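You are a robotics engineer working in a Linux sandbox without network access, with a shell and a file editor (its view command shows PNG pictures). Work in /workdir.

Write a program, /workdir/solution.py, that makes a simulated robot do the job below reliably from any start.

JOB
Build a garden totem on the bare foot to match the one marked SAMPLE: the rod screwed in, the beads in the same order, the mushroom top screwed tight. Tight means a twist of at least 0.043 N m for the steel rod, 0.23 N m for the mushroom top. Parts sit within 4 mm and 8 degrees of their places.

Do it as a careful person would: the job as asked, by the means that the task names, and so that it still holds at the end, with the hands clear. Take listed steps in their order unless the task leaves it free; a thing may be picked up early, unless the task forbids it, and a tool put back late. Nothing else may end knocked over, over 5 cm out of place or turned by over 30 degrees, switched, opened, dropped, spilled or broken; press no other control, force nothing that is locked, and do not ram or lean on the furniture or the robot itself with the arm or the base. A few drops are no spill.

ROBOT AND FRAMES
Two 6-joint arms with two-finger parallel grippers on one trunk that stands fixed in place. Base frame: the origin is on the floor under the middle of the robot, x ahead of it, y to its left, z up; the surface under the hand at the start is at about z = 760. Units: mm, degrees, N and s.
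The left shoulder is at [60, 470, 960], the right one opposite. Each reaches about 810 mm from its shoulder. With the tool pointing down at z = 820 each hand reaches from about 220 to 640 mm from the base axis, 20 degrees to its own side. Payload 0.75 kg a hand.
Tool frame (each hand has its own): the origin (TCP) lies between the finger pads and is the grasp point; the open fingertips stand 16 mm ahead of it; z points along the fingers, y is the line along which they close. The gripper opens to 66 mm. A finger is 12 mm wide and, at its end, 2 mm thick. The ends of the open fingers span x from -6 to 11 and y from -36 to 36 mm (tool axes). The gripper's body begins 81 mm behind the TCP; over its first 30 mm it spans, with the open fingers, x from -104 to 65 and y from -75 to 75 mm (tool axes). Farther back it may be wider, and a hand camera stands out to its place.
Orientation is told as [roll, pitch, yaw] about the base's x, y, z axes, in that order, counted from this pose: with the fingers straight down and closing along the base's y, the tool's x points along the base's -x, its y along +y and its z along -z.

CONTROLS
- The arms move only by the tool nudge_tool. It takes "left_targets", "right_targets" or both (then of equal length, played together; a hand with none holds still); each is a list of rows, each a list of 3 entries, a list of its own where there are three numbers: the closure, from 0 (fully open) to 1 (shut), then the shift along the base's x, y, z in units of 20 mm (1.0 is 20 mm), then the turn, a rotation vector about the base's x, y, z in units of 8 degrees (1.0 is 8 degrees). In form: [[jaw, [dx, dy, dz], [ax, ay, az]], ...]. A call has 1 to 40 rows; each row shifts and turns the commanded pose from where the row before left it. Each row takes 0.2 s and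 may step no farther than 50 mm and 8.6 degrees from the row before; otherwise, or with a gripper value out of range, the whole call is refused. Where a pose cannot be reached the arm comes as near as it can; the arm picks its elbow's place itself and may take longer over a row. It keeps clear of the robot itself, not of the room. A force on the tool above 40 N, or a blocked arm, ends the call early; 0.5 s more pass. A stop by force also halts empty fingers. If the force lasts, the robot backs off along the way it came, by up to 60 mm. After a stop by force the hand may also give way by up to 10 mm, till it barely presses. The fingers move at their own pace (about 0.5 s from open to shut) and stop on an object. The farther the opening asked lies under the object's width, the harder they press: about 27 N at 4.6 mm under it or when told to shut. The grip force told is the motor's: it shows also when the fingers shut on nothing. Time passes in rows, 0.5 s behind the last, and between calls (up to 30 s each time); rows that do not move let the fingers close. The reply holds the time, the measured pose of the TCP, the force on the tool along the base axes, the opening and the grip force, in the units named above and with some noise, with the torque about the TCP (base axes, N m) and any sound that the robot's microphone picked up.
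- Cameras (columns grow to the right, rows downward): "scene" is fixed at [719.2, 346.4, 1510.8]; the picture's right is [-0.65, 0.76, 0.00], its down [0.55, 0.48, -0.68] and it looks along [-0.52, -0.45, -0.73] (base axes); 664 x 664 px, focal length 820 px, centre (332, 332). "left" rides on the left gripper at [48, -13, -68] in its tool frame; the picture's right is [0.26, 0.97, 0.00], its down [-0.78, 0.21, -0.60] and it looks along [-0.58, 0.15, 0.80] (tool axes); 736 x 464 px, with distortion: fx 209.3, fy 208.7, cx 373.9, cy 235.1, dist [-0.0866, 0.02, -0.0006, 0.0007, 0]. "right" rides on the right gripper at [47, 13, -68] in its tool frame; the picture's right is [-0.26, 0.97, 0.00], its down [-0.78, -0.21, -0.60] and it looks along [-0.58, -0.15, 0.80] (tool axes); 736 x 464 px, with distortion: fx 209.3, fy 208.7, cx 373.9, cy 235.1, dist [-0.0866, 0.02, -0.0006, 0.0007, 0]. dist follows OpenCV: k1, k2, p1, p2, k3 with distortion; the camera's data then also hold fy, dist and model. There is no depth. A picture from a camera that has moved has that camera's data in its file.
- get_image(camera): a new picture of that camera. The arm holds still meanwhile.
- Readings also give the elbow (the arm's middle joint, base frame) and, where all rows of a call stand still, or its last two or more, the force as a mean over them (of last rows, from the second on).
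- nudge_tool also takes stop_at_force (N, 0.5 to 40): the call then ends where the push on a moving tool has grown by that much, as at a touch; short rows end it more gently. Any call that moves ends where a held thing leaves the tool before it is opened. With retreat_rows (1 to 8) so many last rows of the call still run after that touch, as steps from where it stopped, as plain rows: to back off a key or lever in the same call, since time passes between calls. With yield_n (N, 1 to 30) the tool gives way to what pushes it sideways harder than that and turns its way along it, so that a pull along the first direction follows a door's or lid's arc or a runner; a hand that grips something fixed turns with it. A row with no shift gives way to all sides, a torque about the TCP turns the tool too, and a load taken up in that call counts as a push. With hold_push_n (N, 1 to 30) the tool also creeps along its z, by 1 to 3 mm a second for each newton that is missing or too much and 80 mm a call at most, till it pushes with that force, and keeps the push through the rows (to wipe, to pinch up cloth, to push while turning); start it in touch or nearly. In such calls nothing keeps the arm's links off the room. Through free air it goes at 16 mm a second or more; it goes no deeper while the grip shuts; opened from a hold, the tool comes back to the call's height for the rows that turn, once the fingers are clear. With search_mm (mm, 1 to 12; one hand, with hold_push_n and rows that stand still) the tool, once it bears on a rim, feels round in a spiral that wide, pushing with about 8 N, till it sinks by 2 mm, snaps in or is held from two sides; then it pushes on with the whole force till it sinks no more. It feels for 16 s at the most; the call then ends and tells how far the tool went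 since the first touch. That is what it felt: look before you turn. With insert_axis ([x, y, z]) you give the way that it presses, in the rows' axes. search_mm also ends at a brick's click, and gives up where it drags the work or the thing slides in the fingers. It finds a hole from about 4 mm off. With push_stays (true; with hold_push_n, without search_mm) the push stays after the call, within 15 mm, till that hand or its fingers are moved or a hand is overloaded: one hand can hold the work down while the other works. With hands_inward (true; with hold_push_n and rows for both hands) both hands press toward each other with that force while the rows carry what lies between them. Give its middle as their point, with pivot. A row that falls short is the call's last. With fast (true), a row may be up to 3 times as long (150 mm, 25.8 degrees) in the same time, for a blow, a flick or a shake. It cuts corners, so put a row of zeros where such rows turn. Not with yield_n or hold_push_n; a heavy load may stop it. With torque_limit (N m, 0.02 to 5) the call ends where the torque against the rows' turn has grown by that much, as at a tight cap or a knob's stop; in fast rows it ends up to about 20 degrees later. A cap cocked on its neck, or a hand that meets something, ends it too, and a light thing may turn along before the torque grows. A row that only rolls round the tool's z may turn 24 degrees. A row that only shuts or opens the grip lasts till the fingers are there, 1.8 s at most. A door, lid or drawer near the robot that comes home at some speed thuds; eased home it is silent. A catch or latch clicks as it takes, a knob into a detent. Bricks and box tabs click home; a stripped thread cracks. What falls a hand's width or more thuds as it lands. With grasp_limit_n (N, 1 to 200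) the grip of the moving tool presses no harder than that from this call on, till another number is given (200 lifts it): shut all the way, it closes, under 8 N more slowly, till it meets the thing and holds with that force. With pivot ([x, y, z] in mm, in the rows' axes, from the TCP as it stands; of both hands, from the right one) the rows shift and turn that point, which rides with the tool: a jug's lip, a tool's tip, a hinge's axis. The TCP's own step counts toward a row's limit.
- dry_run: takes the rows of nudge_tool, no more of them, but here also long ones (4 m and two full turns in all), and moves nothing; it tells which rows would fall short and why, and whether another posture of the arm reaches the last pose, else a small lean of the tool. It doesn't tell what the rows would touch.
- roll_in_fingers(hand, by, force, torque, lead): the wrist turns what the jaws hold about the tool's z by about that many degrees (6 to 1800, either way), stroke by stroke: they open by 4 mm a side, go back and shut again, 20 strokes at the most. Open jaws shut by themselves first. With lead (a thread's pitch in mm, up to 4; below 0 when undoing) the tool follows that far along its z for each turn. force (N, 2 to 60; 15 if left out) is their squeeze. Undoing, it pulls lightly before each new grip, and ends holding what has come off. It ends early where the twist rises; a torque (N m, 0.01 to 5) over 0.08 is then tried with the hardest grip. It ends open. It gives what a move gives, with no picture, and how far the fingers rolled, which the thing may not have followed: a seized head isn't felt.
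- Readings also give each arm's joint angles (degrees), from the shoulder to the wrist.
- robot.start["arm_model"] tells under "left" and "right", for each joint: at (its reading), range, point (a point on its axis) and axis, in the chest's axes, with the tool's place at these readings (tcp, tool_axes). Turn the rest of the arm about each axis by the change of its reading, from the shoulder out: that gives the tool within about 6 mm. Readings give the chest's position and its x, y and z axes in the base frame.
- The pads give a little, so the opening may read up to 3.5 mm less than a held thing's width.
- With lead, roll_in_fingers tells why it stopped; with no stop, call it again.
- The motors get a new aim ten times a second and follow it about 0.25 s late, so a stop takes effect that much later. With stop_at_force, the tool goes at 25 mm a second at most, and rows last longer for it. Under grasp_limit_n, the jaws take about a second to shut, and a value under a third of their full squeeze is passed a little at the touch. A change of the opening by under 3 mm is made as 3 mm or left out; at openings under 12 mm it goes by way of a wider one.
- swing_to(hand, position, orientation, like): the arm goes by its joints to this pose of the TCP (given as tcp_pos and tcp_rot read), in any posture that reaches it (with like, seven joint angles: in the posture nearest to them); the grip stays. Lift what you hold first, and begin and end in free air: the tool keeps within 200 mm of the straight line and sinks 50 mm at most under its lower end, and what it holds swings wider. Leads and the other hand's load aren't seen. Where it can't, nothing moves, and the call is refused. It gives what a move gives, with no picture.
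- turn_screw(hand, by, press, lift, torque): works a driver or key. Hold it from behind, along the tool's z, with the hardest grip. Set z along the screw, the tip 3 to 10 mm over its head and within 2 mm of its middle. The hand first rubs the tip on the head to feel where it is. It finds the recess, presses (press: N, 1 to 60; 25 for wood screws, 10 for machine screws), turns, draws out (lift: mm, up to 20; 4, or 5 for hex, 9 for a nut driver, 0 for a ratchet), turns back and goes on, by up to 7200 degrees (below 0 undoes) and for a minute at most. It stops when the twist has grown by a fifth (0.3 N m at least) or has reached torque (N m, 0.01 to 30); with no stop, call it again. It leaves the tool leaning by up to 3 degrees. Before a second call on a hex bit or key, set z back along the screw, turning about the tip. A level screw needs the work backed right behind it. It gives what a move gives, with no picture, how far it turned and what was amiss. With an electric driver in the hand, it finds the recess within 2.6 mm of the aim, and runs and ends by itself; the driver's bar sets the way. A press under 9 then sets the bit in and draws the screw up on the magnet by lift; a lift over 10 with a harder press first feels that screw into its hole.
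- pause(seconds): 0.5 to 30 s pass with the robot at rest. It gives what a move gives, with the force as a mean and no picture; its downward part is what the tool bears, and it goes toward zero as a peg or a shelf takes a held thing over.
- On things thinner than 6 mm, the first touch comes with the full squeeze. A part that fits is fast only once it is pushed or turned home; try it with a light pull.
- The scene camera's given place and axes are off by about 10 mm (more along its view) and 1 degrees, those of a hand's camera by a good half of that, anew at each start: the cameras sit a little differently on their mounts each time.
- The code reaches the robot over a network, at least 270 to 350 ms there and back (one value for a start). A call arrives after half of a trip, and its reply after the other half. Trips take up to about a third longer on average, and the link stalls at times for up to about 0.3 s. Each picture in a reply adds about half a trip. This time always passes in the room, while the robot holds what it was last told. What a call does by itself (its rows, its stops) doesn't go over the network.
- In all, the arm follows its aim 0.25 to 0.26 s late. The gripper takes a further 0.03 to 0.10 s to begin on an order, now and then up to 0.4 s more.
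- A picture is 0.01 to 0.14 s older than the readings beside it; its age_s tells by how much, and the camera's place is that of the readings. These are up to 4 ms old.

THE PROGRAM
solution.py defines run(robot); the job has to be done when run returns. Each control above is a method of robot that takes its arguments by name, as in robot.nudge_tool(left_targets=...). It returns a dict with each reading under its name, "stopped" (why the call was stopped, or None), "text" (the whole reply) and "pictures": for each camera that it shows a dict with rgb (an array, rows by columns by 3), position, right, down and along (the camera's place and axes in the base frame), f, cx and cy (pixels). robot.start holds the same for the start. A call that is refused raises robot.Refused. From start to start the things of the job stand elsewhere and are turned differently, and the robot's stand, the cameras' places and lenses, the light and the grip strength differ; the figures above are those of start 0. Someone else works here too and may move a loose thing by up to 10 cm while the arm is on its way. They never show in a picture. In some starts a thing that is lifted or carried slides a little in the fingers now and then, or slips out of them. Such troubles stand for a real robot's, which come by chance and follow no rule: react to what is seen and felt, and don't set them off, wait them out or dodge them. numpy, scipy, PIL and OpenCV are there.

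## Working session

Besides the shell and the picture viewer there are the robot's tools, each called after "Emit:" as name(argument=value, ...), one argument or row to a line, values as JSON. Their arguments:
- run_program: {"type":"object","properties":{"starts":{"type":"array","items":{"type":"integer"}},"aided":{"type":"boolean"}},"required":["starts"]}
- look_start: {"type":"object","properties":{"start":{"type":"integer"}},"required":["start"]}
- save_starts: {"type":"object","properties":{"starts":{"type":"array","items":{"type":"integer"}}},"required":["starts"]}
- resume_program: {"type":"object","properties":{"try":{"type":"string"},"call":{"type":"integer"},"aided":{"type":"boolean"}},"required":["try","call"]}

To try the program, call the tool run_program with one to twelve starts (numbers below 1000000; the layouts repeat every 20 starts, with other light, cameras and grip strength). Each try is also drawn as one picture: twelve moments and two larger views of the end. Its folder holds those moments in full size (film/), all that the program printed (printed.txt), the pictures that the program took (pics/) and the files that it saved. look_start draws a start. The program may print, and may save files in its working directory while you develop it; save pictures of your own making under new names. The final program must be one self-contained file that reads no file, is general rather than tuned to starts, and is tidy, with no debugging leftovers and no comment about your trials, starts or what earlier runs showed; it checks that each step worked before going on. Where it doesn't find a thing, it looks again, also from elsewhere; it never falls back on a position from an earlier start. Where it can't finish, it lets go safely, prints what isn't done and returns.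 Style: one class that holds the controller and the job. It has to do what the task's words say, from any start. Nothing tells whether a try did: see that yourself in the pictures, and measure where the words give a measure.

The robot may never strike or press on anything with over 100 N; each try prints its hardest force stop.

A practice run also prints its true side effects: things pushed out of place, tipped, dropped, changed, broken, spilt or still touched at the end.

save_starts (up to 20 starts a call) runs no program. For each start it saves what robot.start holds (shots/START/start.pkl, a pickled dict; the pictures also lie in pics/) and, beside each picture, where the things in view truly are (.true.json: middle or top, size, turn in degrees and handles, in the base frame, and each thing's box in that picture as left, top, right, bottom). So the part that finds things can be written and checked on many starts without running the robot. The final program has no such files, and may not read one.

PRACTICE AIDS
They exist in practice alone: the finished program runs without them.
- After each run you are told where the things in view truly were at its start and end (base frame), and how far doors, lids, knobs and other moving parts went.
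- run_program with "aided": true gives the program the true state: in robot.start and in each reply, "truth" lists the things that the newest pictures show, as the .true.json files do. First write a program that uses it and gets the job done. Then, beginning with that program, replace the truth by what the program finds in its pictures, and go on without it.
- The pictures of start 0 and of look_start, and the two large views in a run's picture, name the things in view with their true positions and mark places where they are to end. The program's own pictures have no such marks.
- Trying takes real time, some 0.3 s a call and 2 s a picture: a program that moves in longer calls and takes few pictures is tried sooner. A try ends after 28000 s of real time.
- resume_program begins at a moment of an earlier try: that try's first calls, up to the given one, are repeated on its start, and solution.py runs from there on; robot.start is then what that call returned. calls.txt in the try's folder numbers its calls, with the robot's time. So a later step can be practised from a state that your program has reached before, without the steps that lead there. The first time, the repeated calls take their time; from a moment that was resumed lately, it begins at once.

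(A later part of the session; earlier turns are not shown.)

```bash
cd /workdir; for d in runs/0*; do [ -f $d/log.txt ] && grep -H "RAISED.*left the tool\|PRINT.*left the tool\|hold changed" $d/log.txt | cut -c1-210; done | tail -60
```

```text
runs/024_start10/log.txt: 199   369      hold changed pose([2.8 0.7 4.4] z[-0.48, -0.14, -0.86] q0.27) -> pose([ 2.6 -0.   6.8] z[-0.53, -0.01, -0.85] q0.45) est [  1.4  -3.3 199.3]
runs/024_start10/log.txt: 201   372      hold changed pose([ 2.6 -0.   6.8] z[-0.53, -0.01, -0.85] q0.45) -> pose([2.8 0.6 4.7] z[-0.5, -0.12, -0.86] q0.27) est [ -1.1  -0.6 199.9]
runs/024_start10/log.txt: 203   375      hold changed pose([2.8 0.6 4.7] z[-0.5, -0.12, -0.86] q0.27) -> pose([ 2.5 -0.   7.1] z[-0.53, 0.0, -0.85] q0.48) est [  0.9  -1.8 197.5]
runs/024_start10/log.txt: 205   378      hold changed pose([ 2.5 -0.   7.1] z[-0.53, 0.0, -0.85] q0.48) -> pose([2.7 0.4 5.1] z[-0.49, -0.1, -0.86] q0.30) est [ -1.8  -0.2 201. ]
runs/024_start10/log.txt: 207   380      hold changed pose([2.7 0.4 5.1] z[-0.49, -0.1, -0.86] q0.30) -> pose([2.5 0.  7.1] z[-0.52, 0.01, -0.85] q0.40) est [ -0.8  -1.3 199.2]
runs/024_start10/log.txt: 209   383      hold changed pose([2.5 0.  7.1] z[-0.52, 0.01, -0.85] q0.40) -> pose([2.8 0.4 5.2] z[-0.5, -0.09, -0.86] q0.28) est [ -1.5   1.2 199.6]
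runs/024_start10/log.txt: 211   386      hold changed pose([2.8 0.4 5.2] z[-0.5, -0.09, -0.86] q0.28) -> pose([ 2.6 -0.1  7.1] z[-0.52, 0.0, -0.85] q0.38) est [  0.4  -1.5 197.8]
runs/024_start10/log.txt: 213   388      hold changed pose([ 2.6 -0.1  7.1] z[-0.52, 0.0, -0.85] q0.38) -> pose([2.7 0.6 4.7] z[-0.48, -0.12, -0.87] q0.27) est [ -0.9   1.3 200.6]
runs/024_start10/log.txt: 216   393      hold changed pose([2.7 0.6 4.7] z[-0.48, -0.12, -0.87] q0.27) -> pose([ 2.6 -0.   6.9] z[-0.53, 0.0, -0.85] q0.49) est [  2.2  -0.3 196.6]
runs/024_start10/log.txt: 231   412      hold changed pose([ 2.6 -0.   6.9] z[-0.53, 0.0, -0.85] q0.49) -> pose([2.9 0.5 4.8] z[-0.51, -0.11, -0.86] q0.30) est [ -1.1   0.5 202.4]
runs/024_start10/log.txt: 234   416      hold changed pose([2.9 0.5 4.8] z[-0.51, -0.11, -0.86] q0.30) -> pose([ 2.7 -0.   6.4] z[-0.53, -0.01, -0.85] q0.31) est [  0.4  -0.3 199. ]
runs/024_start10/log.txt: 236   419      hold changed pose([ 2.7 -0.   6.4] z[-0.53, -0.01, -0.85] q0.31) -> pose([2.9 0.7 4.2] z[-0.49, -0.15, -0.86] q0.25) est [ -0.4   1.1 201.3]
runs/024_start10/log.txt: 238   422      hold changed pose([2.9 0.7 4.2] z[-0.49, -0.15, -0.86] q0.25) -> pose([2.7 0.  6.2] z[-0.52, -0.01, -0.86] q0.35) est [  1.9  -0.7 197.3]
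runs/024_start10/log.txt: 254   442      hold changed pose([2.7 0.  6.2] z[-0.52, -0.01, -0.86] q0.35) -> pose([3.  0.8 3.7] z[-0.48, -0.16, -0.86] q0.23) est [  0.2   1.4 200.8]
runs/024_start10/log.txt: 257   447      hold changed pose([3.  0.8 3.7] z[-0.48, -0.16, -0.86] q0.23) -> pose([2.7 0.1 6.5] z[-0.53, -0.02, -0.85] q0.39) est [  1.5  -2.9 197.3]
runs/024_start14/log.txt: 241   476      hold changed pose([ 5.3  0.  11.8] z[-0.42, -0.0, -0.91]) -> pose([ 5.3  0.2 12.2] z[-0.52, -0.02, -0.86] q0.49) est [  1.5  -1.8 194.4]
runs/024_start17/log.txt:  22    40      hold changed pose([ -9.2  -0.  -18.3] z[-0.42, 0.0, -0.91]) -> pose([ -9.3   0.5 -19.7] z[-0.36, -0.01, -0.93] q0.67) est [  0.    0.9 195. ]
runs/024_start17/log.txt:  68   102      hold changed pose([ 9.8  0.8 30.6] z[-0.36, -0.01, -0.93]) -> pose([10.8  0.5 29.3] z[-0.4, 0.0, -0.92] q0.44) est [  0.5   0.2 192.7]
runs/024_start17/log.txt: 132   186      hold changed pose([10.8  0.5 29.3] z[-0.4, 0.0, -0.92] q0.44) -> pose([12.   0.3 28.8] z[-0.43, 0.01, -0.9] q0.43) est [ -0.9   0.8 191. ]
runs/024_start17/log.txt: 165   229      hold changed pose([12.   0.3 28.8] z[-0.43, 0.01, -0.9] q0.43) -> pose([ 4.2  1.6 31.1] z[-0.1, -0.04, -0.99] q0.43) est [  7.6  -3.1 193.9]
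runs/024_start18/log.txt:  26    48      hold changed pose([ -7.4  -0.  -14.8] z[-0.43, 0.0, -0.9]) -> pose([ -7.4  -0.3 -15.5] z[-0.37, 0.0, -0.93] q0.77) est [ -1.8  -0.7 189.7]
runs/024_start18/log.txt:  67    98      hold changed pose([ -7.6  -0.3 -15.8] z[-0.37, 0.0, -0.93]) -> pose([ -8.4  -0.3 -14.9] z[-0.45, -0.0, -0.89] q0.77) est [  0.6   1.4 121.2]
runs/024_start19/log.txt:  24    42      hold changed pose([-12.4  -0.  -11.8] z[-0.66, -0.0, -0.76]) -> pose([-11.8  -1.3 -12.3] z[-0.61, 0.0, -0.8] q0.68) est [ -0.4   2.  191.5]
runs/024_start19/log.txt:  26    45      hold changed pose([-11.8  -1.3 -12.3] z[-0.61, 0.0, -0.8] q0.68) -> pose([-13.9  -1.4 -13.3] z[-0.58, 0.01, -0.82] q0.68) est [  0.5   0.1 192.3]
runs/024_start19/log.txt: 100   135      hold changed pose([-12.4  -1.4 -11.3] z[-0.58, 0.01, -0.82]) -> pose([-15.4  -1.5  -9.1] z[-0.7, 0.0, -0.71] q0.67) est [  3.5  -0.8 121.7]
runs/024_start19/log.txt: 103   140      hold changed pose([-15.4  -1.5  -9.1] z[-0.7, 0.0, -0.71] q0.67) -> pose([-14.3  -1.3 -12.5] z[-0.59, 0.01, -0.81] q0.76) est [ -4.   -0.4 192.1]
runs/024_start19/log.txt: 115   156      hold changed pose([27.1 -2.1 44.4] z[-0.59, 0.01, -0.81]) -> pose([16.7 -2.6 49.6] z[-0.37, 0.02, -0.93] q0.50) est [ 11.9  -3.2 194.3]
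runs/024_start6/log.txt:  24    45      hold changed pose([ -7.8   0.  -15.3] z[-0.43, 0.0, -0.9]) -> pose([ -7.8  -0.2 -17. ] z[-0.36, 0.01, -0.93] q0.80) est [ -0.7   0.5 193.5]
runs/024_start6/log.txt:  62    93      hold changed pose([ -7.2  -0.2 -15.4] z[-0.36, 0.01, -0.93]) -> pose([ -7.6  -0.2 -14.6] z[-0.44, 0.0, -0.9] q0.81) est [ -0.7  -0.8 119. ]
runs/024_start8/log.txt:  27    50      hold changed pose([ -7.5  -0.  -14.7] z[-0.43, 0.0, -0.9]) -> pose([ -4.5   0.2 -16.5] z[-0.29, 0.03, -0.96] q0.57) est [ -1.9  -3.2 190.9]
runs/024_start8/log.txt:  69   103      hold changed pose([ -4.5   0.2 -16.3] z[-0.29, 0.03, -0.96]) -> pose([ -6.1   0.2 -15.8] z[-0.38, 0.03, -0.93] q0.59) est [  2.3   2.1 123.3]
runs/024_start8/log.txt: 109   155      hold changed pose([ -6.1   0.2 -15.7] z[-0.38, 0.03, -0.93]) -> pose([ -9.6  -0.8 -14. ] z[-0.5, -0.0, -0.86] q0.63) est [  3.6   2.6 120.6]
runs/024_start8/log.txt: 112   160      hold changed pose([ -9.6  -0.8 -14. ] z[-0.5, -0.0, -0.86] q0.63) -> pose([ -7.4   0.1 -15.8] z[-0.37, 0.03, -0.93] q0.60) est [ -2.1  -1.6 192. ]
runs/024_start8/log.txt: 162   223      hold changed pose([ -7.3   0.1 -15.3] z[-0.37, 0.03, -0.93]) -> pose([ -8.7   0.1 -14.7] z[-0.44, 0.03, -0.9] q0.62) est [  0.4   1.  122.9]
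runs/024_start8/log.txt: 165   228      hold changed pose([ -8.7   0.1 -14.7] z[-0.44, 0.03, -0.9] q0.62) -> pose([ -7.4   0.5 -15.1] z[-0.39, 0.04, -0.92] q0.64) est [ -0.6  -0.4 191.6]
runs/024_start8/log.txt: 216   293      hold changed pose([ -7.5   0.5 -15.4] z[-0.39, 0.04, -0.92]) -> pose([ -8.9   0.4 -14.8] z[-0.47, 0.03, -0.88] q0.60) est [  0.6   1.8 123.5]
runs/024_start8/log.txt: 219   298      hold changed pose([ -8.9   0.4 -14.8] z[-0.47, 0.03, -0.88] q0.60) -> pose([ -8.6   0.6 -15.2] z[-0.43, 0.04, -0.9] q0.62) est [ -0.3  -0.7 193.2]
runs/024_start8/log.txt: 261   351      hold changed pose([ -8.4   0.6 -14.9] z[-0.43, 0.04, -0.9]) -> pose([ -4.    2.  -16.5] z[-0.28, 0.09, -0.96] q0.53) est [ -3.8  -2.  120.5]
runs/024_start8/log.txt: 264   357      hold changed pose([ -4.    2.  -16.5] z[-0.28, 0.09, -0.96] q0.53) -> pose([ -4.3   1.8 -15.8] z[-0.36, 0.07, -0.93] q0.59) est [  0.4   0.4 191.7]
runs/024_start8/log.txt: 266   360      hold changed pose([ -4.3   1.8 -15.8] z[-0.36, 0.07, -0.93] q0.59) -> pose([  1.    3.3 -16.7] z[-0.13, 0.12, -0.98] q0.54) est [ -2.7  -2.7 191.4]
runs/024_start8/log.txt: 268   364      hold changed pose([  1.    3.3 -16.7] z[-0.13, 0.12, -0.98] q0.54) -> pose([ -3.5   2.1 -16. ] z[-0.36, 0.07, -0.93] q0.50) est [  4.    3.1 192.2]
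runs/024_start8/log.txt: 270   368      hold changed pose([ -3.5   2.1 -16. ] z[-0.36, 0.07, -0.93] q0.50) -> pose([  0.7   3.2 -16.5] z[-0.17, 0.11, -0.98] q0.49) est [ -3.   -2.9 191.5]
runs/024_start8/log.txt: 272   371      hold changed pose([  0.7   3.2 -16.5] z[-0.17, 0.11, -0.98] q0.49) -> pose([ -2.7   2.3 -15.8] z[-0.34, 0.08, -0.94] q0.56) est [  4.2   1.4 191.3]
runs/024_start8/log.txt: 274   375      hold changed pose([ -2.7   2.3 -15.8] z[-0.34, 0.08, -0.94] q0.56) -> pose([  4.2   3.8 -16.3] z[-0.09, 0.13, -0.99] q0.51) est [ -4.8  -4.4 191.5]
runs/024_start8/log.txt: 276   379      hold changed pose([  4.2   3.8 -16.3] z[-0.09, 0.13, -0.99] q0.51) -> pose([ -1.3   2.6 -16.4] z[-0.32, 0.08, -0.94] q0.52) est [  4.3   3.5 191.7]
runs/024_start8/log.txt: 278   383      hold changed pose([ -1.3   2.6 -16.4] z[-0.32, 0.08, -0.94] q0.52) -> pose([  5.5   4.1 -16.5] z[-0.09, 0.13, -0.99] q0.53) est [ -5.1  -4.  190. ]
runs/025_start41/log.txt: 220   406      hold changed pose([1.6 0.  6.8] z[-0.52, -0.0, -0.85]) -> pose([1.7 0.1 5.6] z[-0.52, 0.11, -0.85] q0.47) est [  3.4   1.7 200.2]
runs/025_start50/log.txt:  32    56      hold changed pose([ -2.4  -0.  -10.5] z[-0.42, 0.0, -0.91]) -> pose([  3.9  -0.1 -11.3] z[-0.07, -0.02, -1.0] q0.27) est [ -4.4  -7.1 185.6]
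runs/025_start50/log.txt:  34    60      hold changed pose([  3.9  -0.1 -11.3] z[-0.07, -0.02, -1.0] q0.27) -> pose([-3.6 -1.4 -9.9] z[-0.52, -0.05, -0.85] q0.30) est [  7.1   5.6 191. ]
runs/025_start50/log.txt:  79   118      hold changed pose([ -3.8  -1.4 -10.1] z[-0.52, -0.05, -0.85]) -> pose([-9.4 -2.2 -6.7] z[-0.75, -0.12, -0.65] q0.26) est [  7.4   7.8 122.1]
runs/025_start50/log.txt: 251   457      hold changed pose([ 2.8 -0.   6.2] z[-0.42, -0.0, -0.91]) -> pose([ 4.2 -2.1  4.5] z[-0.41, -0.0, -0.91] q0.38) est [ -0.4  -3.3 201.9]
runs/025_start50/log.txt: 290   529      hold changed pose([ 3.9  0.  13.3] z[-0.43, -0.0, -0.91]) -> pose([ 4.   0.2 16.8] z[-0.5, -0.0, -0.86] q0.42) est [  1.9  -0.7 187.5]
runs/025_start58/log.txt: 198   383      hold changed pose([ 7.2 -0.  11.5] z[-0.42, 0.0, -0.91]) -> pose([ 5.7 -0.  11.6] z[-0.53, -0.0, -0.85] q0.49) est [  1.5   2.  188.5]
runs/029_start50/log.txt: 207   387      hold changed pose([ 4. -0. 11.] z[-0.42, 0.0, -0.91]) -> pose([ 6.5 -0.  16.6] z[-0.42, 0.0, -0.91] q0.49) est [ -1.1  -0.5 186.2]
runs/029_start69/log.txt: 301   568      hold changed pose([ 3.3 -0.  13.3] z[-0.43, 0.0, -0.9]) -> pose([ 1.2  0.2 14.2] z[-0.52, 0.0, -0.85] q0.43) est [  4.2  -2.9 189. ]
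runs/029_start74/log.txt: 220   442   pick_up yellow bead RAISED stopped in row 5 (left hand): the held thing left the tool; the commanded pose is now the measured one
runs/029_start74/log.txt: 220   442 PRINT Trouble: stopped in row 5 (left hand): the held thing left the tool; the commanded pose is now the measured one
runs/029_start74/log.txt: 335   639      hold changed pose([1.3 0.  7.4] z[-0.65, 0.0, -0.76]) -> pose([3.7 0.1 5.7] z[-0.65, 0.03, -0.76] q0.44) est [ -1.1   1.2 197.9]
runs/029_start74/log.txt: 364   679   pick_up mushroom top RAISED stopped in row 5 (left hand): the held thing left the tool; the commanded pose is now the measured one
runs/029_start74/log.txt: 364   679 PRINT Trouble: stopped in row 5 (left hand): the held thing left the tool; the commanded pose is now the measured one
```

```bash
cd /workdir; grep -v "stops so far" runs/029_start69/log.txt | awk '($1>=25 && $1<=100)' | cut -c1-230 | grep -v stroke
```

```text
  49    82      sink 3.6/-2 2.4/2 2.7/3 2.3/2 0.2/1 0.8/2 1.5/3 0.7/3 0.3/2 1.1/2 1.9/2 1.3/2 0.8/2 1.6/2 1.4/3 1.3/3 1.5/2 2.0/3 1.4/3 1.3/2 0.9/1 1.2/1 1.0/3 0.0/2 2.0/3 4.0/6
  50    82   look left q0.47 at [ 7.8 10.5 83.7] dq [ 0.7 -0.4  0.3 -2.5 -0.3  2.4] foot [-0.1  0.3] cpu 0.2 | gr [-0.2 -1.3  0.3] t0/0 q0.55
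  50    82      held steel rod est [  8.6   9.7 102.2] t0 true [  9.   9. 102.] t0 y-83 foot [ 0.  0. 15.] t0 y-90 w 6.6
  51    84      length felt [0.1 0.  0.1]
  53    86   look left q0.47 at [ 1.   0.7 88. ] dq [ 0.7 -0.3  0.3 -2.5 -0.3  2.5] foot [-0.1  0.2] cpu 0.2 | gr [-0.1 -1.1  0.2] t0/0 q0.58
  53    86      held steel rod est [  1.7  -0.  106.3] t0 true [  2.   0. 107.] t0 y-83 foot [ 0.  0. 15.] t0 y-90 w 6.6
  62    98      sink 4.5/-2 1.9/1 2.4/2 3.5/5 5.4/6
  63    98   look left q0.47 at [ 1.  -0.2 83.2] dq [ 0.6 -0.3  0.3 -2.5 -0.3  2.5] foot [-0.   0.1] cpu 0.2 | gr [-0.1 -1.3  0.1] t0/0 q0.57
  63    98      held steel rod est [  1.6  -0.9 101.5] t0 true [  2.  -1. 102.] t1 y-83 foot [ 0.  0. 15.] t0 y-90 w 6.6
  63    98   touch got 0.5 end [ 2.2 -1.2 29.5] true [  2.  -1. 102.] t1 y-83 foot [ 0.  0. 15.] t0 y-90
  65   100   look left q0.48 at [  1.1  -1.4 101.7] dq [ 0.6 -0.3  0.3 -2.4 -0.3  2.4] foot [-0.1 -0. ] cpu 0.2 | gr [-0.  -1.  -0.2] t0/0 q0.55
  65   100      held steel rod est [  1.9  -2.2 120. ] t0 true [  3.  -2. 121.] t0 y-84 foot [ 0.  0. 15.] t0 y-90 w 6.6
  67   103   look left q0.48 at [ 0.1  0.  90.2] dq [ 0.6 -0.3  0.3 -2.4 -0.3  2.5] foot [-0.1 -0. ] cpu 0.2 | gr [-0.1 -1.2 -0. ] t0/0 q0.61
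  67   103      held steel rod est [  0.7  -0.7 108.5] t0 true [  2.  -1. 109.] t0 y-84 foot [ 0.  0. 15.] t0 y-90 w 6.6
  76   115      sink 2.9/2 2.4/1 2.2/1 2.5/3 4.5/6
  77   115   look left q0.48 at [ 0.9  0.1 82.3] dq [ 0.6 -0.3  0.2 -2.4 -0.3  2.5] foot [ 0.2 -0.3] cpu 0.2 | gr [-0.1 -0.8  0.1] t0/0 q0.59
  77   115      held steel rod est [  1.6  -0.6 100.6] t0 true [  2.  -1. 101.] t0 y-83 foot [ 1. -1. 15.] t0 y-90 w 6.6
  77   115   touch got 1.4 end [ 2.1 -0.7 28.6] true [  2.  -1. 101.] t0 y-83 foot [ 1. -1. 15.] t0 y-90
  78   116 PRINT Trouble: stopped in row 1 (left hand): the force on the tool passed its limit at 40 N (the readings are from after the stop); the commanded pose is now the measured one
  80   119   recover -> None 
  82   121   look left q0.57 at [ -1.6   1.2 171.1] dq [ 0.6 -0.3  0.2 -2.5 -0.3  2.6] foot [-1.   0.8] cpu 0.2 | gr [ 0.1 -0.3 -0.2] t0/0 q0.52
  82   121      held steel rod est [ -0.8   0.4 189.5] t0 true [ -1.   2. 190.] t2 y-86 foot [-1.  1. 15.] t0 y-90 w 6.6
```

```bash
cd /workdir; for d in runs/025_* runs/029_*; do echo -n "$(basename $d): "; grep "touch got" $d/log.txt | awk '{printf "%s ", $5}'; echo; done; grep -v "stops so far" runs/029_start69/log.txt | awk '($1>=255 && $1<=330)' | cut -c1-200 | grep -v "look left\|look right"
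```

```text
025_start17: 3.1 12.9 12.2 14.9 12.1 12.9 6.9 
025_start19: 2.7 13.8 12.0 3.4 12.8 13.0 10.3 1.8 6.6 
025_start40: 3.2 4.7 12.9 13.2 11.9 12.4 7.9 12.0 6.6 
025_start41: 3.2 14.6 11.0 16.9 12.4 10.7 6.7 
025_start43: 2.9 12.1 12.3 12.1 8.6 15.5 6.5 
025_start46: 3.3 11.9 11.6 13.2 12.0 11.0 6.4 
025_start50: -0.0 12.5 12.4 11.1 8.2 14.3 6.9 
025_start52: 3.3 3.1 11.0 11.3 12.9 13.5 13.0 6.9 
025_start58: 3.2 12.2 3.6 9.7 10.9 13.8 8.6 6.4 
025_start8: 3.1 12.2 13.1 15.0 11.9 11.3 6.3 
029_start19: 3.1 11.9 10.5 11.6 12.5 1.2 12.8 6.7 
029_start50: 3.3 15.4 16.1 11.5 -2.3 14.0 14.9 6.6 
029_start62: 2.8 13.4 10.8 11.8 12.7 11.4 6.5 
029_start64: 2.9 9.2 14.4 12.4 10.0 12.2 6.5 
029_start65: 3.1 13.5 12.5 14.6 12.0 12.7 6.5 
029_start67: 3.1 10.8 12.2 13.9 13.5 2.9 14.9 6.4 
029_start69: 0.5 1.4 3.1 13.0 3.8 11.3 12.3 13.8 1.9 0.3 1.9 13.4 0.4 1.2 -0.3 4.0 
029_start71: 2.9 11.6 11.8 12.6 11.0 16.1 -2.4 5.1 
029_start73: 3.3 0.9 -2.8 13.9 1.1 11.5 16.5 -1.0 7.6 4.1 7.7 11.5 -7.0 13.5 6.4 
029_start74: 2.9 13.7 13.2 12.8 10.9 12.0 8.1 
029_start75: 2.8 13.3 12.0 12.2 13.1 11.6 6.6 
029_start76: 3.2 14.9 17.0 10.2 2.8 14.5 10.4 6.9 
 255   500      held blue bead est [  0.6   0.7 182.1] t0 true [  2.  -1. 182.] t0 y-52 foot [ 1.  0. 15.] t0 y-91 w 48.4
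 265   514      sink -0.6/0 -0.8/0 -0.6/2 -1.9/2 -1.6/0 -1.9/0 -1.8/0 -1.1/-2
 266   514      held blue bead est [  0.2   0.1 166. ] t0 true [  2.  -1. 166.] t0 y-52 foot [ 1. -1. 15.] t0 y-91 w 48.4
 266   514   touch got 13.0 end [  0.2   0.1 151. ] true [  2.  -1. 166.] t0 y-52 foot [ 1. -1. 15.] t0 y-91
 269   522   let_go left 199.00 -> None 
 270   522   height_on_totem view blue bead -> -0.13 | true [ 1.  0. 45.] t0 y-52
 270   522 == STEP add yellow bead
 270   522   grasp yellow bead left pose pose([-149.1  110.     3.3] z[-0.35, 0.01, 0.94] q0.60) true [-151.  110.    4.] t18 y-101 q [-40.2  28.3 108.1 -19.1  34.5 118.2] lean 24 lack 7.2 ease 0.7
 283   542   approach yellow bead -> pose([-153.1  112.3   15.9] z[-0.01, -0.24, -0.97]) | true [-151.  110.    4.] t18 y-101
 285   546   pick_up yellow bead -> left | true [-156.  114.   42.] t18 y-101
 287   552      held yellow bead est [  2.6   1.7 192. ] t0 true [  5.  -1. 193.] t3 y-1 foot [ 1. -1. 15.] t0 y-91 w 52.3
 289   554      held yellow bead est [  0.3   0.8 173.1] t0 true [  2.  -1. 174.] t2 y-1 foot [ 1. -1. 15.] t0 y-91 w 52.3
 298   566      sink 1.3/-3 -0.9/1 -0.1/3 1.6/7 2.2/10 4.1/10 6.1/10
 299   566      held yellow bead est [  1.5  -0.6 167.7] t0 true [  3.  -3. 169.] t6 y0 foot [ 1. -1. 15.] t0 y-91 w 51.9
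 299   566   touch got 3.8 end [  1.6  -0.7 160.2] true [  3.  -3. 169.] t6 y0 foot [ 1. -1. 15.] t0 y-91
 301   568      held yellow bead est [  2.4  -1.6 188.9] t0 true [  4.  -4. 190.] t6 y0 foot [ 1. -1. 15.] t0 y-91 w 51.9
 301   568      hold changed pose([ 3.3 -0.  13.3] z[-0.43, 0.0, -0.9]) -> pose([ 1.2  0.2 14.2] z[-0.52, 0.0, -0.85] q0.43) est [  4.2  -2.9 189. ]
 301   568 PRINT Trouble: the yellow bead doesn't go in
 302   571   recover -> None 
 304   573      held yellow bead est [  0.2   0.2 190.7] t0 true [  0.  -1. 191.] t0 y0 foot [ 1. -1. 15.] t0 y-91 w 51.9
 306   575      held yellow bead est [ -0.7  -0.5 174. ] t0 true [  0.  -1. 175.] t1 y0 foot [ 1. -1. 15.] t0 y-91 w 51.9
 318   591      sink 1.5/3 -0.3/2 2.6/-3 2.1/2 1.6/3 1.7/3 0.8/1 0.9/1
 319   591      held yellow bead est [ -0.2  -0.3 160.2] t0 true [  0.  -1. 161.] t1 y-1 foot [ 1. -1. 15.] t0 y-91 w 51.9
 319   591   touch got 11.3 end [ -0.2  -0.3 152.7] true [  0.  -1. 161.] t1 y-1 foot [ 1. -1. 15.] t0 y-91
 322   599   let_go left 199.00 -> None 
 323   599   height_on_totem view yellow bead -> 0.38 | true [ 0. -1. 68.] t0 y0
 323   599 == STEP add green bead
 323   599   grasp green bead left pose pose([ -57.1 -173.3   17.9] z[0.0, 0.0, 1.0] q0.62) true [ -56. -174.   18.] t0 y126 q [-56.6  67.6  36.5   3.5  36.1  -3.8] lean 39 lack 0.0 ease 0.6
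```

```bash
cd /workdir; grep -v "stops so far" runs/029_start19/log.txt | grep "stroke h\|END\|touch got" | cut -c1-200 | tail -28; ls runs/029_start19 runs/029_start19/film | head -40; cat src/u.py
```

```text
 439   880   touch got 12.8 end [ -0.4   0.6 151.2] true [  2.5  -0.  163. ] t0 y-115 foot [ 2.5 -0.  15. ] t0 y-46
 466   919   touch got 6.7 end [  1.   -0.  157.3] true [  2.5  -0.  176. ] t0 y156 foot [ 2.5 -0.  15. ] t0 y-46
 485   957   stroke h174.7 f19 False Tz 0.16 turn 63 [  2.5  -0.  176. ] t0 y93 foot [ 2.5 -0.  15. ] t0 y-46 Fz [-15.8 -12.6  -0.7]
 491   971   stroke h174.5 f19 False Tz 0.14 turn 63 [  2.5  -0.  176. ] t0 y30 foot [ 2.5 -0.  15. ] t0 y-45 Fz [-13.7 -12.4   0.1]
 495   982   stroke h174.3 f19 False Tz 0.20 turn 64 [  2.5  -0.  176. ] t0 y-34 foot [ 2.5 -0.  15. ] t0 y-45 Fz [-14.4 -11.7  -0.3]
 499   994   stroke h174.0 f19 False Tz 0.16 turn 64 [  2.5  -0.  176. ] t0 y-98 foot [ 2.5 -0.  15. ] t0 y-45 Fz [-13.2 -11.    0. ]
 503  1005   stroke h173.8 f19 False Tz 0.14 turn 63 [  3.2  -0.7 175. ] t0 y-161 foot [ 3.2 -0.7 15. ] t0 y-45 Fz [-13.9 -14.    0.2]
 507  1016   stroke h173.6 f19 False Tz 0.20 turn 63 [  3.2  -0.7 175. ] t0 y136 foot [ 3.2 -0.7 15. ] t0 y-45 Fz [-12.  -11.2   1.3]
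 511  1027   stroke h173.4 f19 False Tz 0.17 turn 64 [  3.2  -0.7 175. ] t0 y72 foot [ 3.2 -0.7 15. ] t0 y-45 Fz [-13.8 -12.7  -0.1]
 515  1038   stroke h173.1 f19 False Tz 0.18 turn 63 [  3.2  -0.7 175. ] t0 y9 foot [ 3.2 -0.7 15. ] t0 y-45 Fz [-10.8 -11.5   0.1]
 519  1050   stroke h172.9 f19 False Tz 0.16 turn 64 [  3.2  -0.7 175. ] t0 y-55 foot [ 3.2 -0.7 15. ] t0 y-45 Fz [-13.8 -11.4   0.2]
 523  1061   stroke h172.7 f19 False Tz 0.19 turn 63 [  3.2  -0.7 174. ] t0 y-118 foot [ 3.2 -0.7 15. ] t0 y-45 Fz [-11.1 -10.1   0.7]
 527  1072   stroke h172.5 f19 False Tz 0.16 turn 64 [  3.2  -0.7 174. ] t0 y178 foot [ 3.2 -0.7 15. ] t0 y-45 Fz [-15. -14.   1.]
 531  1083   stroke h172.3 f19 False Tz 0.15 turn 64 [  3.2  -0.7 174. ] t0 y114 foot [ 3.2 -0.7 15. ] t0 y-45 Fz [-14.9 -13.    0.6]
 535  1094   stroke h172.0 f19 False Tz 0.19 turn 63 [  3.2  -0.7 174. ] t0 y51 foot [ 3.2 -0.7 15. ] t0 y-45 Fz [-14.4 -13.   -0.7]
 539  1105   stroke h171.8 f19 False Tz 0.21 turn 64 [  3.2  -0.7 173. ] t0 y-13 foot [ 3.2 -0.7 15. ] t0 y-45 Fz [-14.6 -12.7   1.1]
 544  1118   stroke h171.6 f19 False Tz 0.19 turn 62 [  3.2   0.7 173. ] t0 y-75 foot [ 3.2  0.7 15. ] t0 y-45 Fz [-11.6 -11.1  -0.7]
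 550  1131   stroke h171.4 f19 False Tz 0.13 turn 63 [  3.2   0.7 173. ] t0 y-138 foot [ 3.2  0.7 15. ] t0 y-45 Fz [-13.1 -11.1   0. ]
 554  1142   stroke h171.1 f19 False Tz 0.18 turn 63 [  3.2   0.7 173. ] t0 y159 foot [ 3.2  0.7 15. ] t0 y-45 Fz [-14.1 -12.    1.7]
 558  1154   stroke h170.9 f19 False Tz 0.13 turn 64 [  3.2   0.7 173. ] t0 y95 foot [ 3.2  0.7 15. ] t0 y-45 Fz [-14.1 -11.9   0.2]
 562  1165   stroke h170.7 f19 False Tz 0.19 turn 63 [  3.9  -0.  172. ] t0 y32 foot [ 3.2  0.7 15. ] t0 y-45 Fz [-14.3 -13.2  -1.1]
 566  1177   stroke h170.5 f19 False Tz 0.18 turn 64 [  3.9  -0.  172. ] t0 y-32 foot [ 3.9 -0.  15. ] t0 y-45 Fz [-15.1 -12.2   0.7]
 570  1189   stroke h170.3 f19 False Tz 0.18 turn 63 [  3.9  -0.  172. ] t0 y-95 foot [ 3.9 -0.  15. ] t0 y-45 Fz [-13.9 -13.7  -0.7]
 574  1200   stroke h170.0 f19 False Tz 0.17 turn 64 [  3.9  -0.  172. ] t0 y-159 foot [ 3.9 -0.  15. ] t0 y-45 Fz [-14.5 -12.1  -0.1]
 578  1211   stroke h169.8 f19 False Tz 0.35 turn 63 [  3.9  -0.  172. ] t0 y138 foot [ 3.9 -0.  15. ] t0 y-45 Fz [-14.4 -12.4   1. ]
 583  1220   stroke h169.7 f19 True Tz -0.30 turn 31 [  3.2  -0.7 172. ] t0 y107 foot [ 3.2 -0.7 15. ] t0 y-45 Fz [-7.3 -4.8  0.1]
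 589  1232   stroke h169.7 f19 True Tz -0.43 turn 39 [  3.2  -0.7 172. ] t0 y68 foot [ 3.2 -0.7 15. ] t0 y-45 Fz [7.9 6.4 3.9]
 593  1243 END ('blue bead', '[ 3.2 -0.7 45. ] t0 y46') ('yellow bead', '[ 3.9 -1.4 68. ] t0 y-68') ('green bead', '[ 4.6 -0.7 93. ] t0 y-175') ('pink bead', '[  3.9  -0.  119. ] t0 y141') ('purple be
runs/029_start19:
calls.txt
film
film.png
log.txt
pics
printed.txt
solution.py
views.pkl

runs/029_start19/film:
00_0s.png
01_37s.png
02_82s.png
03_123s.png
04_187s.png
05_294s.png
06_411s.png
07_636s.png
08_747s.png
09_874s.png
10_1078s.png
11_1244s.png
from sol import *
import pickle, json, glob, time
np.set_printoptions(suppress=True, linewidth=200, precision=2)
def save(name, im): cv2.imwrite('/workdir/pics/' + name + '.png', im[..., ::-1])
def draw(view, sets, box=None, k=3):
    im = np.clip(view.rgb, 0, 255).astype(np.uint8)
    x0, y0, x1, y1 = box or (0, 0, im.shape[1], im.shape[0])
    im = cv2.copyMakeBorder(im, 300, 300, 300, 300, cv2.BORDER_CONSTANT)
    im = cv2.resize(im[y0+300:y1+300, x0+300:x1+300], None, fx=k, fy=k, interpolation=cv2.INTER_CUBIC)
    for pts, col in zip(sets, [(0,255,255),(255,0,255),(255,255,255),(0,0,0)]*9):
        for p in pts:
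            if np.abs(p).max()<2000: cv2.circle(im, (int(((p[0] - x0 + .5) * k - .5) * 16), int(((p[1] - y0 + .5) * k - .5) * 16)), 16, col, -1, cv2.LINE_AA, 4)
    return im
def sheet(ims, n):
    ims = ims + [ims[0]*0] * (-len(ims) % n)
    return np.vstack([np.hstack(ims[i:i+n]) for i in range(0, len(ims), n)])
def shot(i):
    s = pickle.load(open('/workdir/shots/%d/start.pkl' % i, 'rb')); T = {}
    for f in glob.glob('/workdir/shots/%d/pics/*.true.json' % i):
        for t in json.load(open(f))['things']: T[t['name']] = t
    return s, list(T.values())
NAMES = {'blue bead':'blue','yellow bead':'yellow','green bead':'green','pink bead':'pink','purple bead':'purple','mushroom top':'top','steel rod':'rod'}
def board_of(truth):
    f = [t for t in truth if 'totem board' in t['name']][0]; B = about_z(np.radians(f['yaw'] + 90))
    return np.array(f['centre']) * FLAT + B @ [30, 0, 0] + 770 * Z, B
def things(truth, o, B): return {NAMES[t['name']]: Record(p=(np.array(t['centre']) - o) @ B, tilt=t['tilt'], yaw=t['yaw']) for t in truth if t['name'] in NAMES}
def views():
    V=[]
    for d in pickle.load(open('/workdir/src/views.pkl','rb')):
        v=make_view(d['pic']); p,R=d['tool']; v=placed(v,p+R@d['mount'][0],R@d['mount'][1]); v.white=measure_white(v)
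        v.tool=d['tool']; v.opening=d['opening']; v.force=d['force']; v.tag='%s/%d'%(d['run'],d['i']); v.parts=things(d['truth'],d['o'],d['B']); v.B=d['B']
        if v.white is None: v.white=V[-1].white
        V.append(v)
    return V
def start_views():
    V=[]
    for i in range(20):
        s,T=shot(i); o,B=board_of(T)
        for h in SHOULDER:
            v=relative(make_view(s['pictures'][h]),o,B); v.white=measure_white(v)
            if v.white is None: continue
            x,m=search_board(v)
            x,C,q=fit_board(v,BOARD,x,np.diag(np.r_[[15]*3,[.06]*3,.7,.7,.02]**2))
            if q>.35:
                w=shifted(v,x); p,R=read_pose(s,h); m=relative(make_view(s['pictures'][h]),p,R); m=find_mount(m,66)
                Rt=w.axes@m.axes.T; w.tool=(w.eye-Rt@m.eye,Rt); w.opening=66; w.force=0; w.tag='shot%d%s'%(i,h[0]); w.parts=things(T,o,B); w.B=B; V.append(w)
    return V
K=dict(zip(['blue','yellow','green','pink','purple','top'],BEADS+[TOP]))
def prep(v): sort_colours(v); return v
def all_views(): return [prep(v) for v in views()+pickle.load(open('/workdir/src/sviews.pkl','rb'))]
def tilt_of(A): return np.degrees(np.arccos(np.clip(A[2,2],-1,1)))
def show_fit(v,part,f,size=300):
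    e=outline(part.solids,relative(v,f.place,f.axes),4); c=project(v,f.place); r=int(36/np.linalg.norm(f.place-v.eye)*209*1.2)
    k=max(1,int(round(size/2/r))); b=(int(c[0])-r,int(c[1])-r,int(c[0])+r,int(c[1])+r)
    return cv2.resize(draw(v,[e.pixels],b,k),(size,size))
def label(im,s): cv2.putText(im,s,(2,12),0,.42,(255,255,255),1,cv2.LINE_AA); return im

def run_views(pattern, want=None):
    out=[]
    for d in sorted(glob.glob('/workdir/runs/'+pattern)):
        try: V=pickle.load(open(d+'/views.pkl','rb'))[0]
        except Exception: continue
        for r in V:
            r=Record(**r); r.dir=d; r.tag=d.split('/')[-1].replace('_start','/')+':%d'%r.n
            if want is None or want(r): out.append(r)
    return out
PICS={}
def load(r):
    if r.dir not in PICS:
        V=pickle.load(open(r.dir+'/views.pkl','rb'))[0]; F=sorted([f for f in glob.glob(r.dir+'/pics/*.png')],key=lambda f:int(f.split('/')[-1].split('_')[0]))
        PICS[r.dir]=dict(zip([v['n'] for v in V][::-1],F[::-1]))
    f=PICS[r.dir][r.n]; assert r.hand in f,(f,r.tag)
    v=Record(eye=r.eye,axes=r.axes,focal=r.lens[0],middle=r.lens[1],dist=r.lens[2],rgb=cv2.imread(f)[...,::-1].astype(np.float32),white=r.white,quality=r.quality,tag=r.tag)
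    tool=Record(**r.tool); v.tool=tool; v.carried=[posed(c,tool) for c in finger_corners(r.opening,-45.)]
    sort_colours(v); return v
```

```bash
cd /workdir; grep -v "stops so far" runs/029_start19/log.txt | grep -o "^ *[0-9]* .*foot \[[^]]*15\. \]" | sed 's/^ *\([0-9]*\).*foot \(\[[^]]*15\. \]\)/\1 \2/' | awk '{k=$2$3$4; if(k!=p) print; p=k}' | head -20; grep -v "stops so far" runs/029_start73/log.txt | grep "touch got\|sink\|STEP\|set_down\|PRINT" | cut -c1-170 | sed -n 5,60p
```

```text
22 [ 0.4  0.7 15. ]
82 [ 1.1 -0.  15. ]
118 [ 1.1  1.4 15. ]
122 [ 1.8  0.7 15. ]
127 [ 1.1 -0.  15. ]
135 [ 1.8  0.7 15. ]
195 [ 2.5  1.4 15. ]
211 [ 1.8  0.7 15. ]
227 [ 2.5  1.4 15. ]
231 [ 1.8  0.7 15. ]
239 [ 1.1 -0.  15. ]
267 [ 1.8  0.7 15. ]
439 [ 2.5 -0.  15. ]
503 [ 3.2 -0.7 15. ]
544 [ 3.2  0.7 15. ]
566 [ 3.9 -0.  15. ]
583 [ 3.2 -0.7 15. ]
  61    88      sink 1.0/0 4.4/1 3.4/1 0.7/4 2.6/2
  62    88   touch got 3.3 end [ 0.9 -0.  26.7] true [ 1.1 -0.  99. ] t0 y-38 foot [ 0.4  0.7 15. ] t0 y-45
  65    94 == STEP tighten_rod
 240   526 == STEP add blue bead
 262   564      sink 1.4/0 2.3/-1 4.1/1 2.6/5 4.3/-3 7.1/3
 263   564   touch got 0.9 end [  3.6  -0.6 163.1] true [  4.6  -0.7 178. ] t1 y44 foot [ 1.1 -0.  16. ] t1 y-46
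 276   579      sink -0.5/-1 0.2/-4 4.0/-2 6.9/0
 277   579   touch got -2.8 end [  2.4  -0.5 166.8] true [  3.9  -0.  182. ] t0 y44 foot [ 1.1 -0.  15. ] t0 y-46
 289   594      sink -3.5/0 -3.1/0 2.1/-4 1.3/1 2.2/7 -0.8/0 -0.4/-1 -1.8/-1
 290   594   touch got 13.9 end [  0.2   0.7 150.1] true [  3.9  -0.  166. ] t1 y44 foot [ 1.1 -0.  16. ] t1 y-46
 294   603 == STEP add yellow bead
 311   636      sink 2.5/7 4.9/8
 313   639   set_down left -> None 
 340   687      sink -3.3/0 -1.0/0 0.3/0 2.4/3 4.4/2 6.7/2
 341   687   touch got 1.1 end [  3.3   0.1 162.9] true [  5.4  -0.  170. ] t1 y-98 foot [ 1.8 -0.7 15. ] t0 y-45
 358   708      sink -2.7/-2 -0.4/0 0.5/0 0.2/0 -1.0/2 -2.7/2 -2.1/0 0.5/-1
 359   708   touch got 11.5 end [  0.8  -0.5 152.5] true [  3.2  -0.7 159. ] t0 y-98 foot [ 1.8 -0.7 15. ] t0 y-45
 363   717 == STEP add green bead
 392   761      sink 1.5/1 3.4/-1 3.7/0 3.8/2 4.4/6 -6.4/2 -4.0/-3 -4.6/-3
 393   761   touch got 16.5 end [  1.9  -0.7 147.5] true [  4.6  -0.7 165. ] t2 y110 foot [ 1.8 -0.7 15. ] t0 y-45
 397   768 == STEP add pink bead
 424   815      sink 1.3/0 -0.9/0 1.9/0 4.4/-1 6.7/0
 425   815   touch got -1.0 end [  2.4  -2.1 165. ] true [  3.2  -2.1 173. ] t2 y171 foot [ 1.8 -0.7 15. ] t0 y-45
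 441   835      sink 0.1/0 -0.0/1 0.7/0 -4.1/-2 -2.1/-2 0.8/-1 2.1/0 4.2/0
 442   835   touch got 7.6 end [  2.7  -0.7 156.4] true [  3.2  -0.7 165. ] t1 y171 foot [ 1.8 -0.7 15. ] t0 y-45
 459   856      sink -1.3/0 -2.5/0 -1.5/0 -0.3/0 1.4/1 3.4/0 5.6/1 8.0/8
 460   856   touch got 4.1 end [  3.1  -1.  159.9] true [  6.1  -2.1 170. ] t2 y171 foot [ 1.8 -0.7 16. ] t1 y-45
 474   874      sink 2.2/-2 4.0/0 -1.3/2 -0.3/-3 1.9/0 3.6/0 3.1/0 4.2/0
 475   874   touch got 7.7 end [  2.   -0.3 156.3] true [  1.1  -0.  162. ] t1 y171 foot [ 1.8 -0.7 15. ] t0 y-45
 492   895      sink -2.9/0 -0.4/-2 0.4/0 -5.5/0 -2.1/-1 0.5/0 -0.3/0 0.6/0
 493   895   touch got 11.5 end [  1.    1.3 152.5] true [  1.1  -1.4 160. ] t1 y171 foot [ 1.8 -0.7 15. ] t0 y-45
 497   901 == STEP add purple bead
 517   933      sink 3.4/-2 6.9/1
 518   933   touch got -7.0 end [  2.6   0.4 171. ] true [  3.2   0.7 184. ] t1 y20 foot [ 1.8 -0.7 15. ] t0 y-45
 534   953      sink 2.0/1 -1.9/2 0.5/-4 2.9/0 2.1/-2 4.7/0 4.8/1 -1.3/3
 535   953   touch got 13.5 end [  0.5  -0.1 150.5] true [  1.1  -0.  163. ] t1 y20 foot [ 1.8 -0.7 15. ] t0 y-45
 539   959 == STEP add mushroom top
 565   999      sink 3.3/1 1.3/0 3.4/0 2.8/1 -0.5/4 1.4/0 3.6/6
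 566   999   touch got 6.4 end [  1.6  -0.6 157.6] true [  3.2  -0.7 177. ] t0 y-104 foot [ 1.8 -0.7 15. ] t0 y-45
 569  1004 == STEP tighten_top
 688  1306 == STEP withdraw
```

```bash
cd /workdir; sed -n 74,82p runs/029_start69/calls.txt | cut -c1-400; cat runs/029_start69/printed.txt; grep -h "force on the tool passed" runs/02[4-9]*/log.txt | grep -v PRINT | grep -v "stops so far" | wc -l; grep -H "force on the tool passed\|blocked" runs/02[4-9]*/log.txt | grep PRINT | cut -c1-120
```

```text
74 112.1 s nudge_tool
75 113.4 s nudge_tool
76 114.6 s nudge_tool
77 114.9 s get_image
78 116.2 s nudge_tool
79 117.3 s swing_to
80 119.0 s nudge_tool
81 120.9 s nudge_tool
82 121.2 s get_image
78 Trouble: stopped in row 1 (left hand): the force on the tool passed its limit at 40 N (the readings are from after the stop); the commanded pose is now the measured one
301 Trouble: the yellow bead doesn't go in
0
runs/029_start69/log.txt:  78   116 PRINT Trouble: stopped in row 1 (left hand): the force on the tool passed its limit 
```

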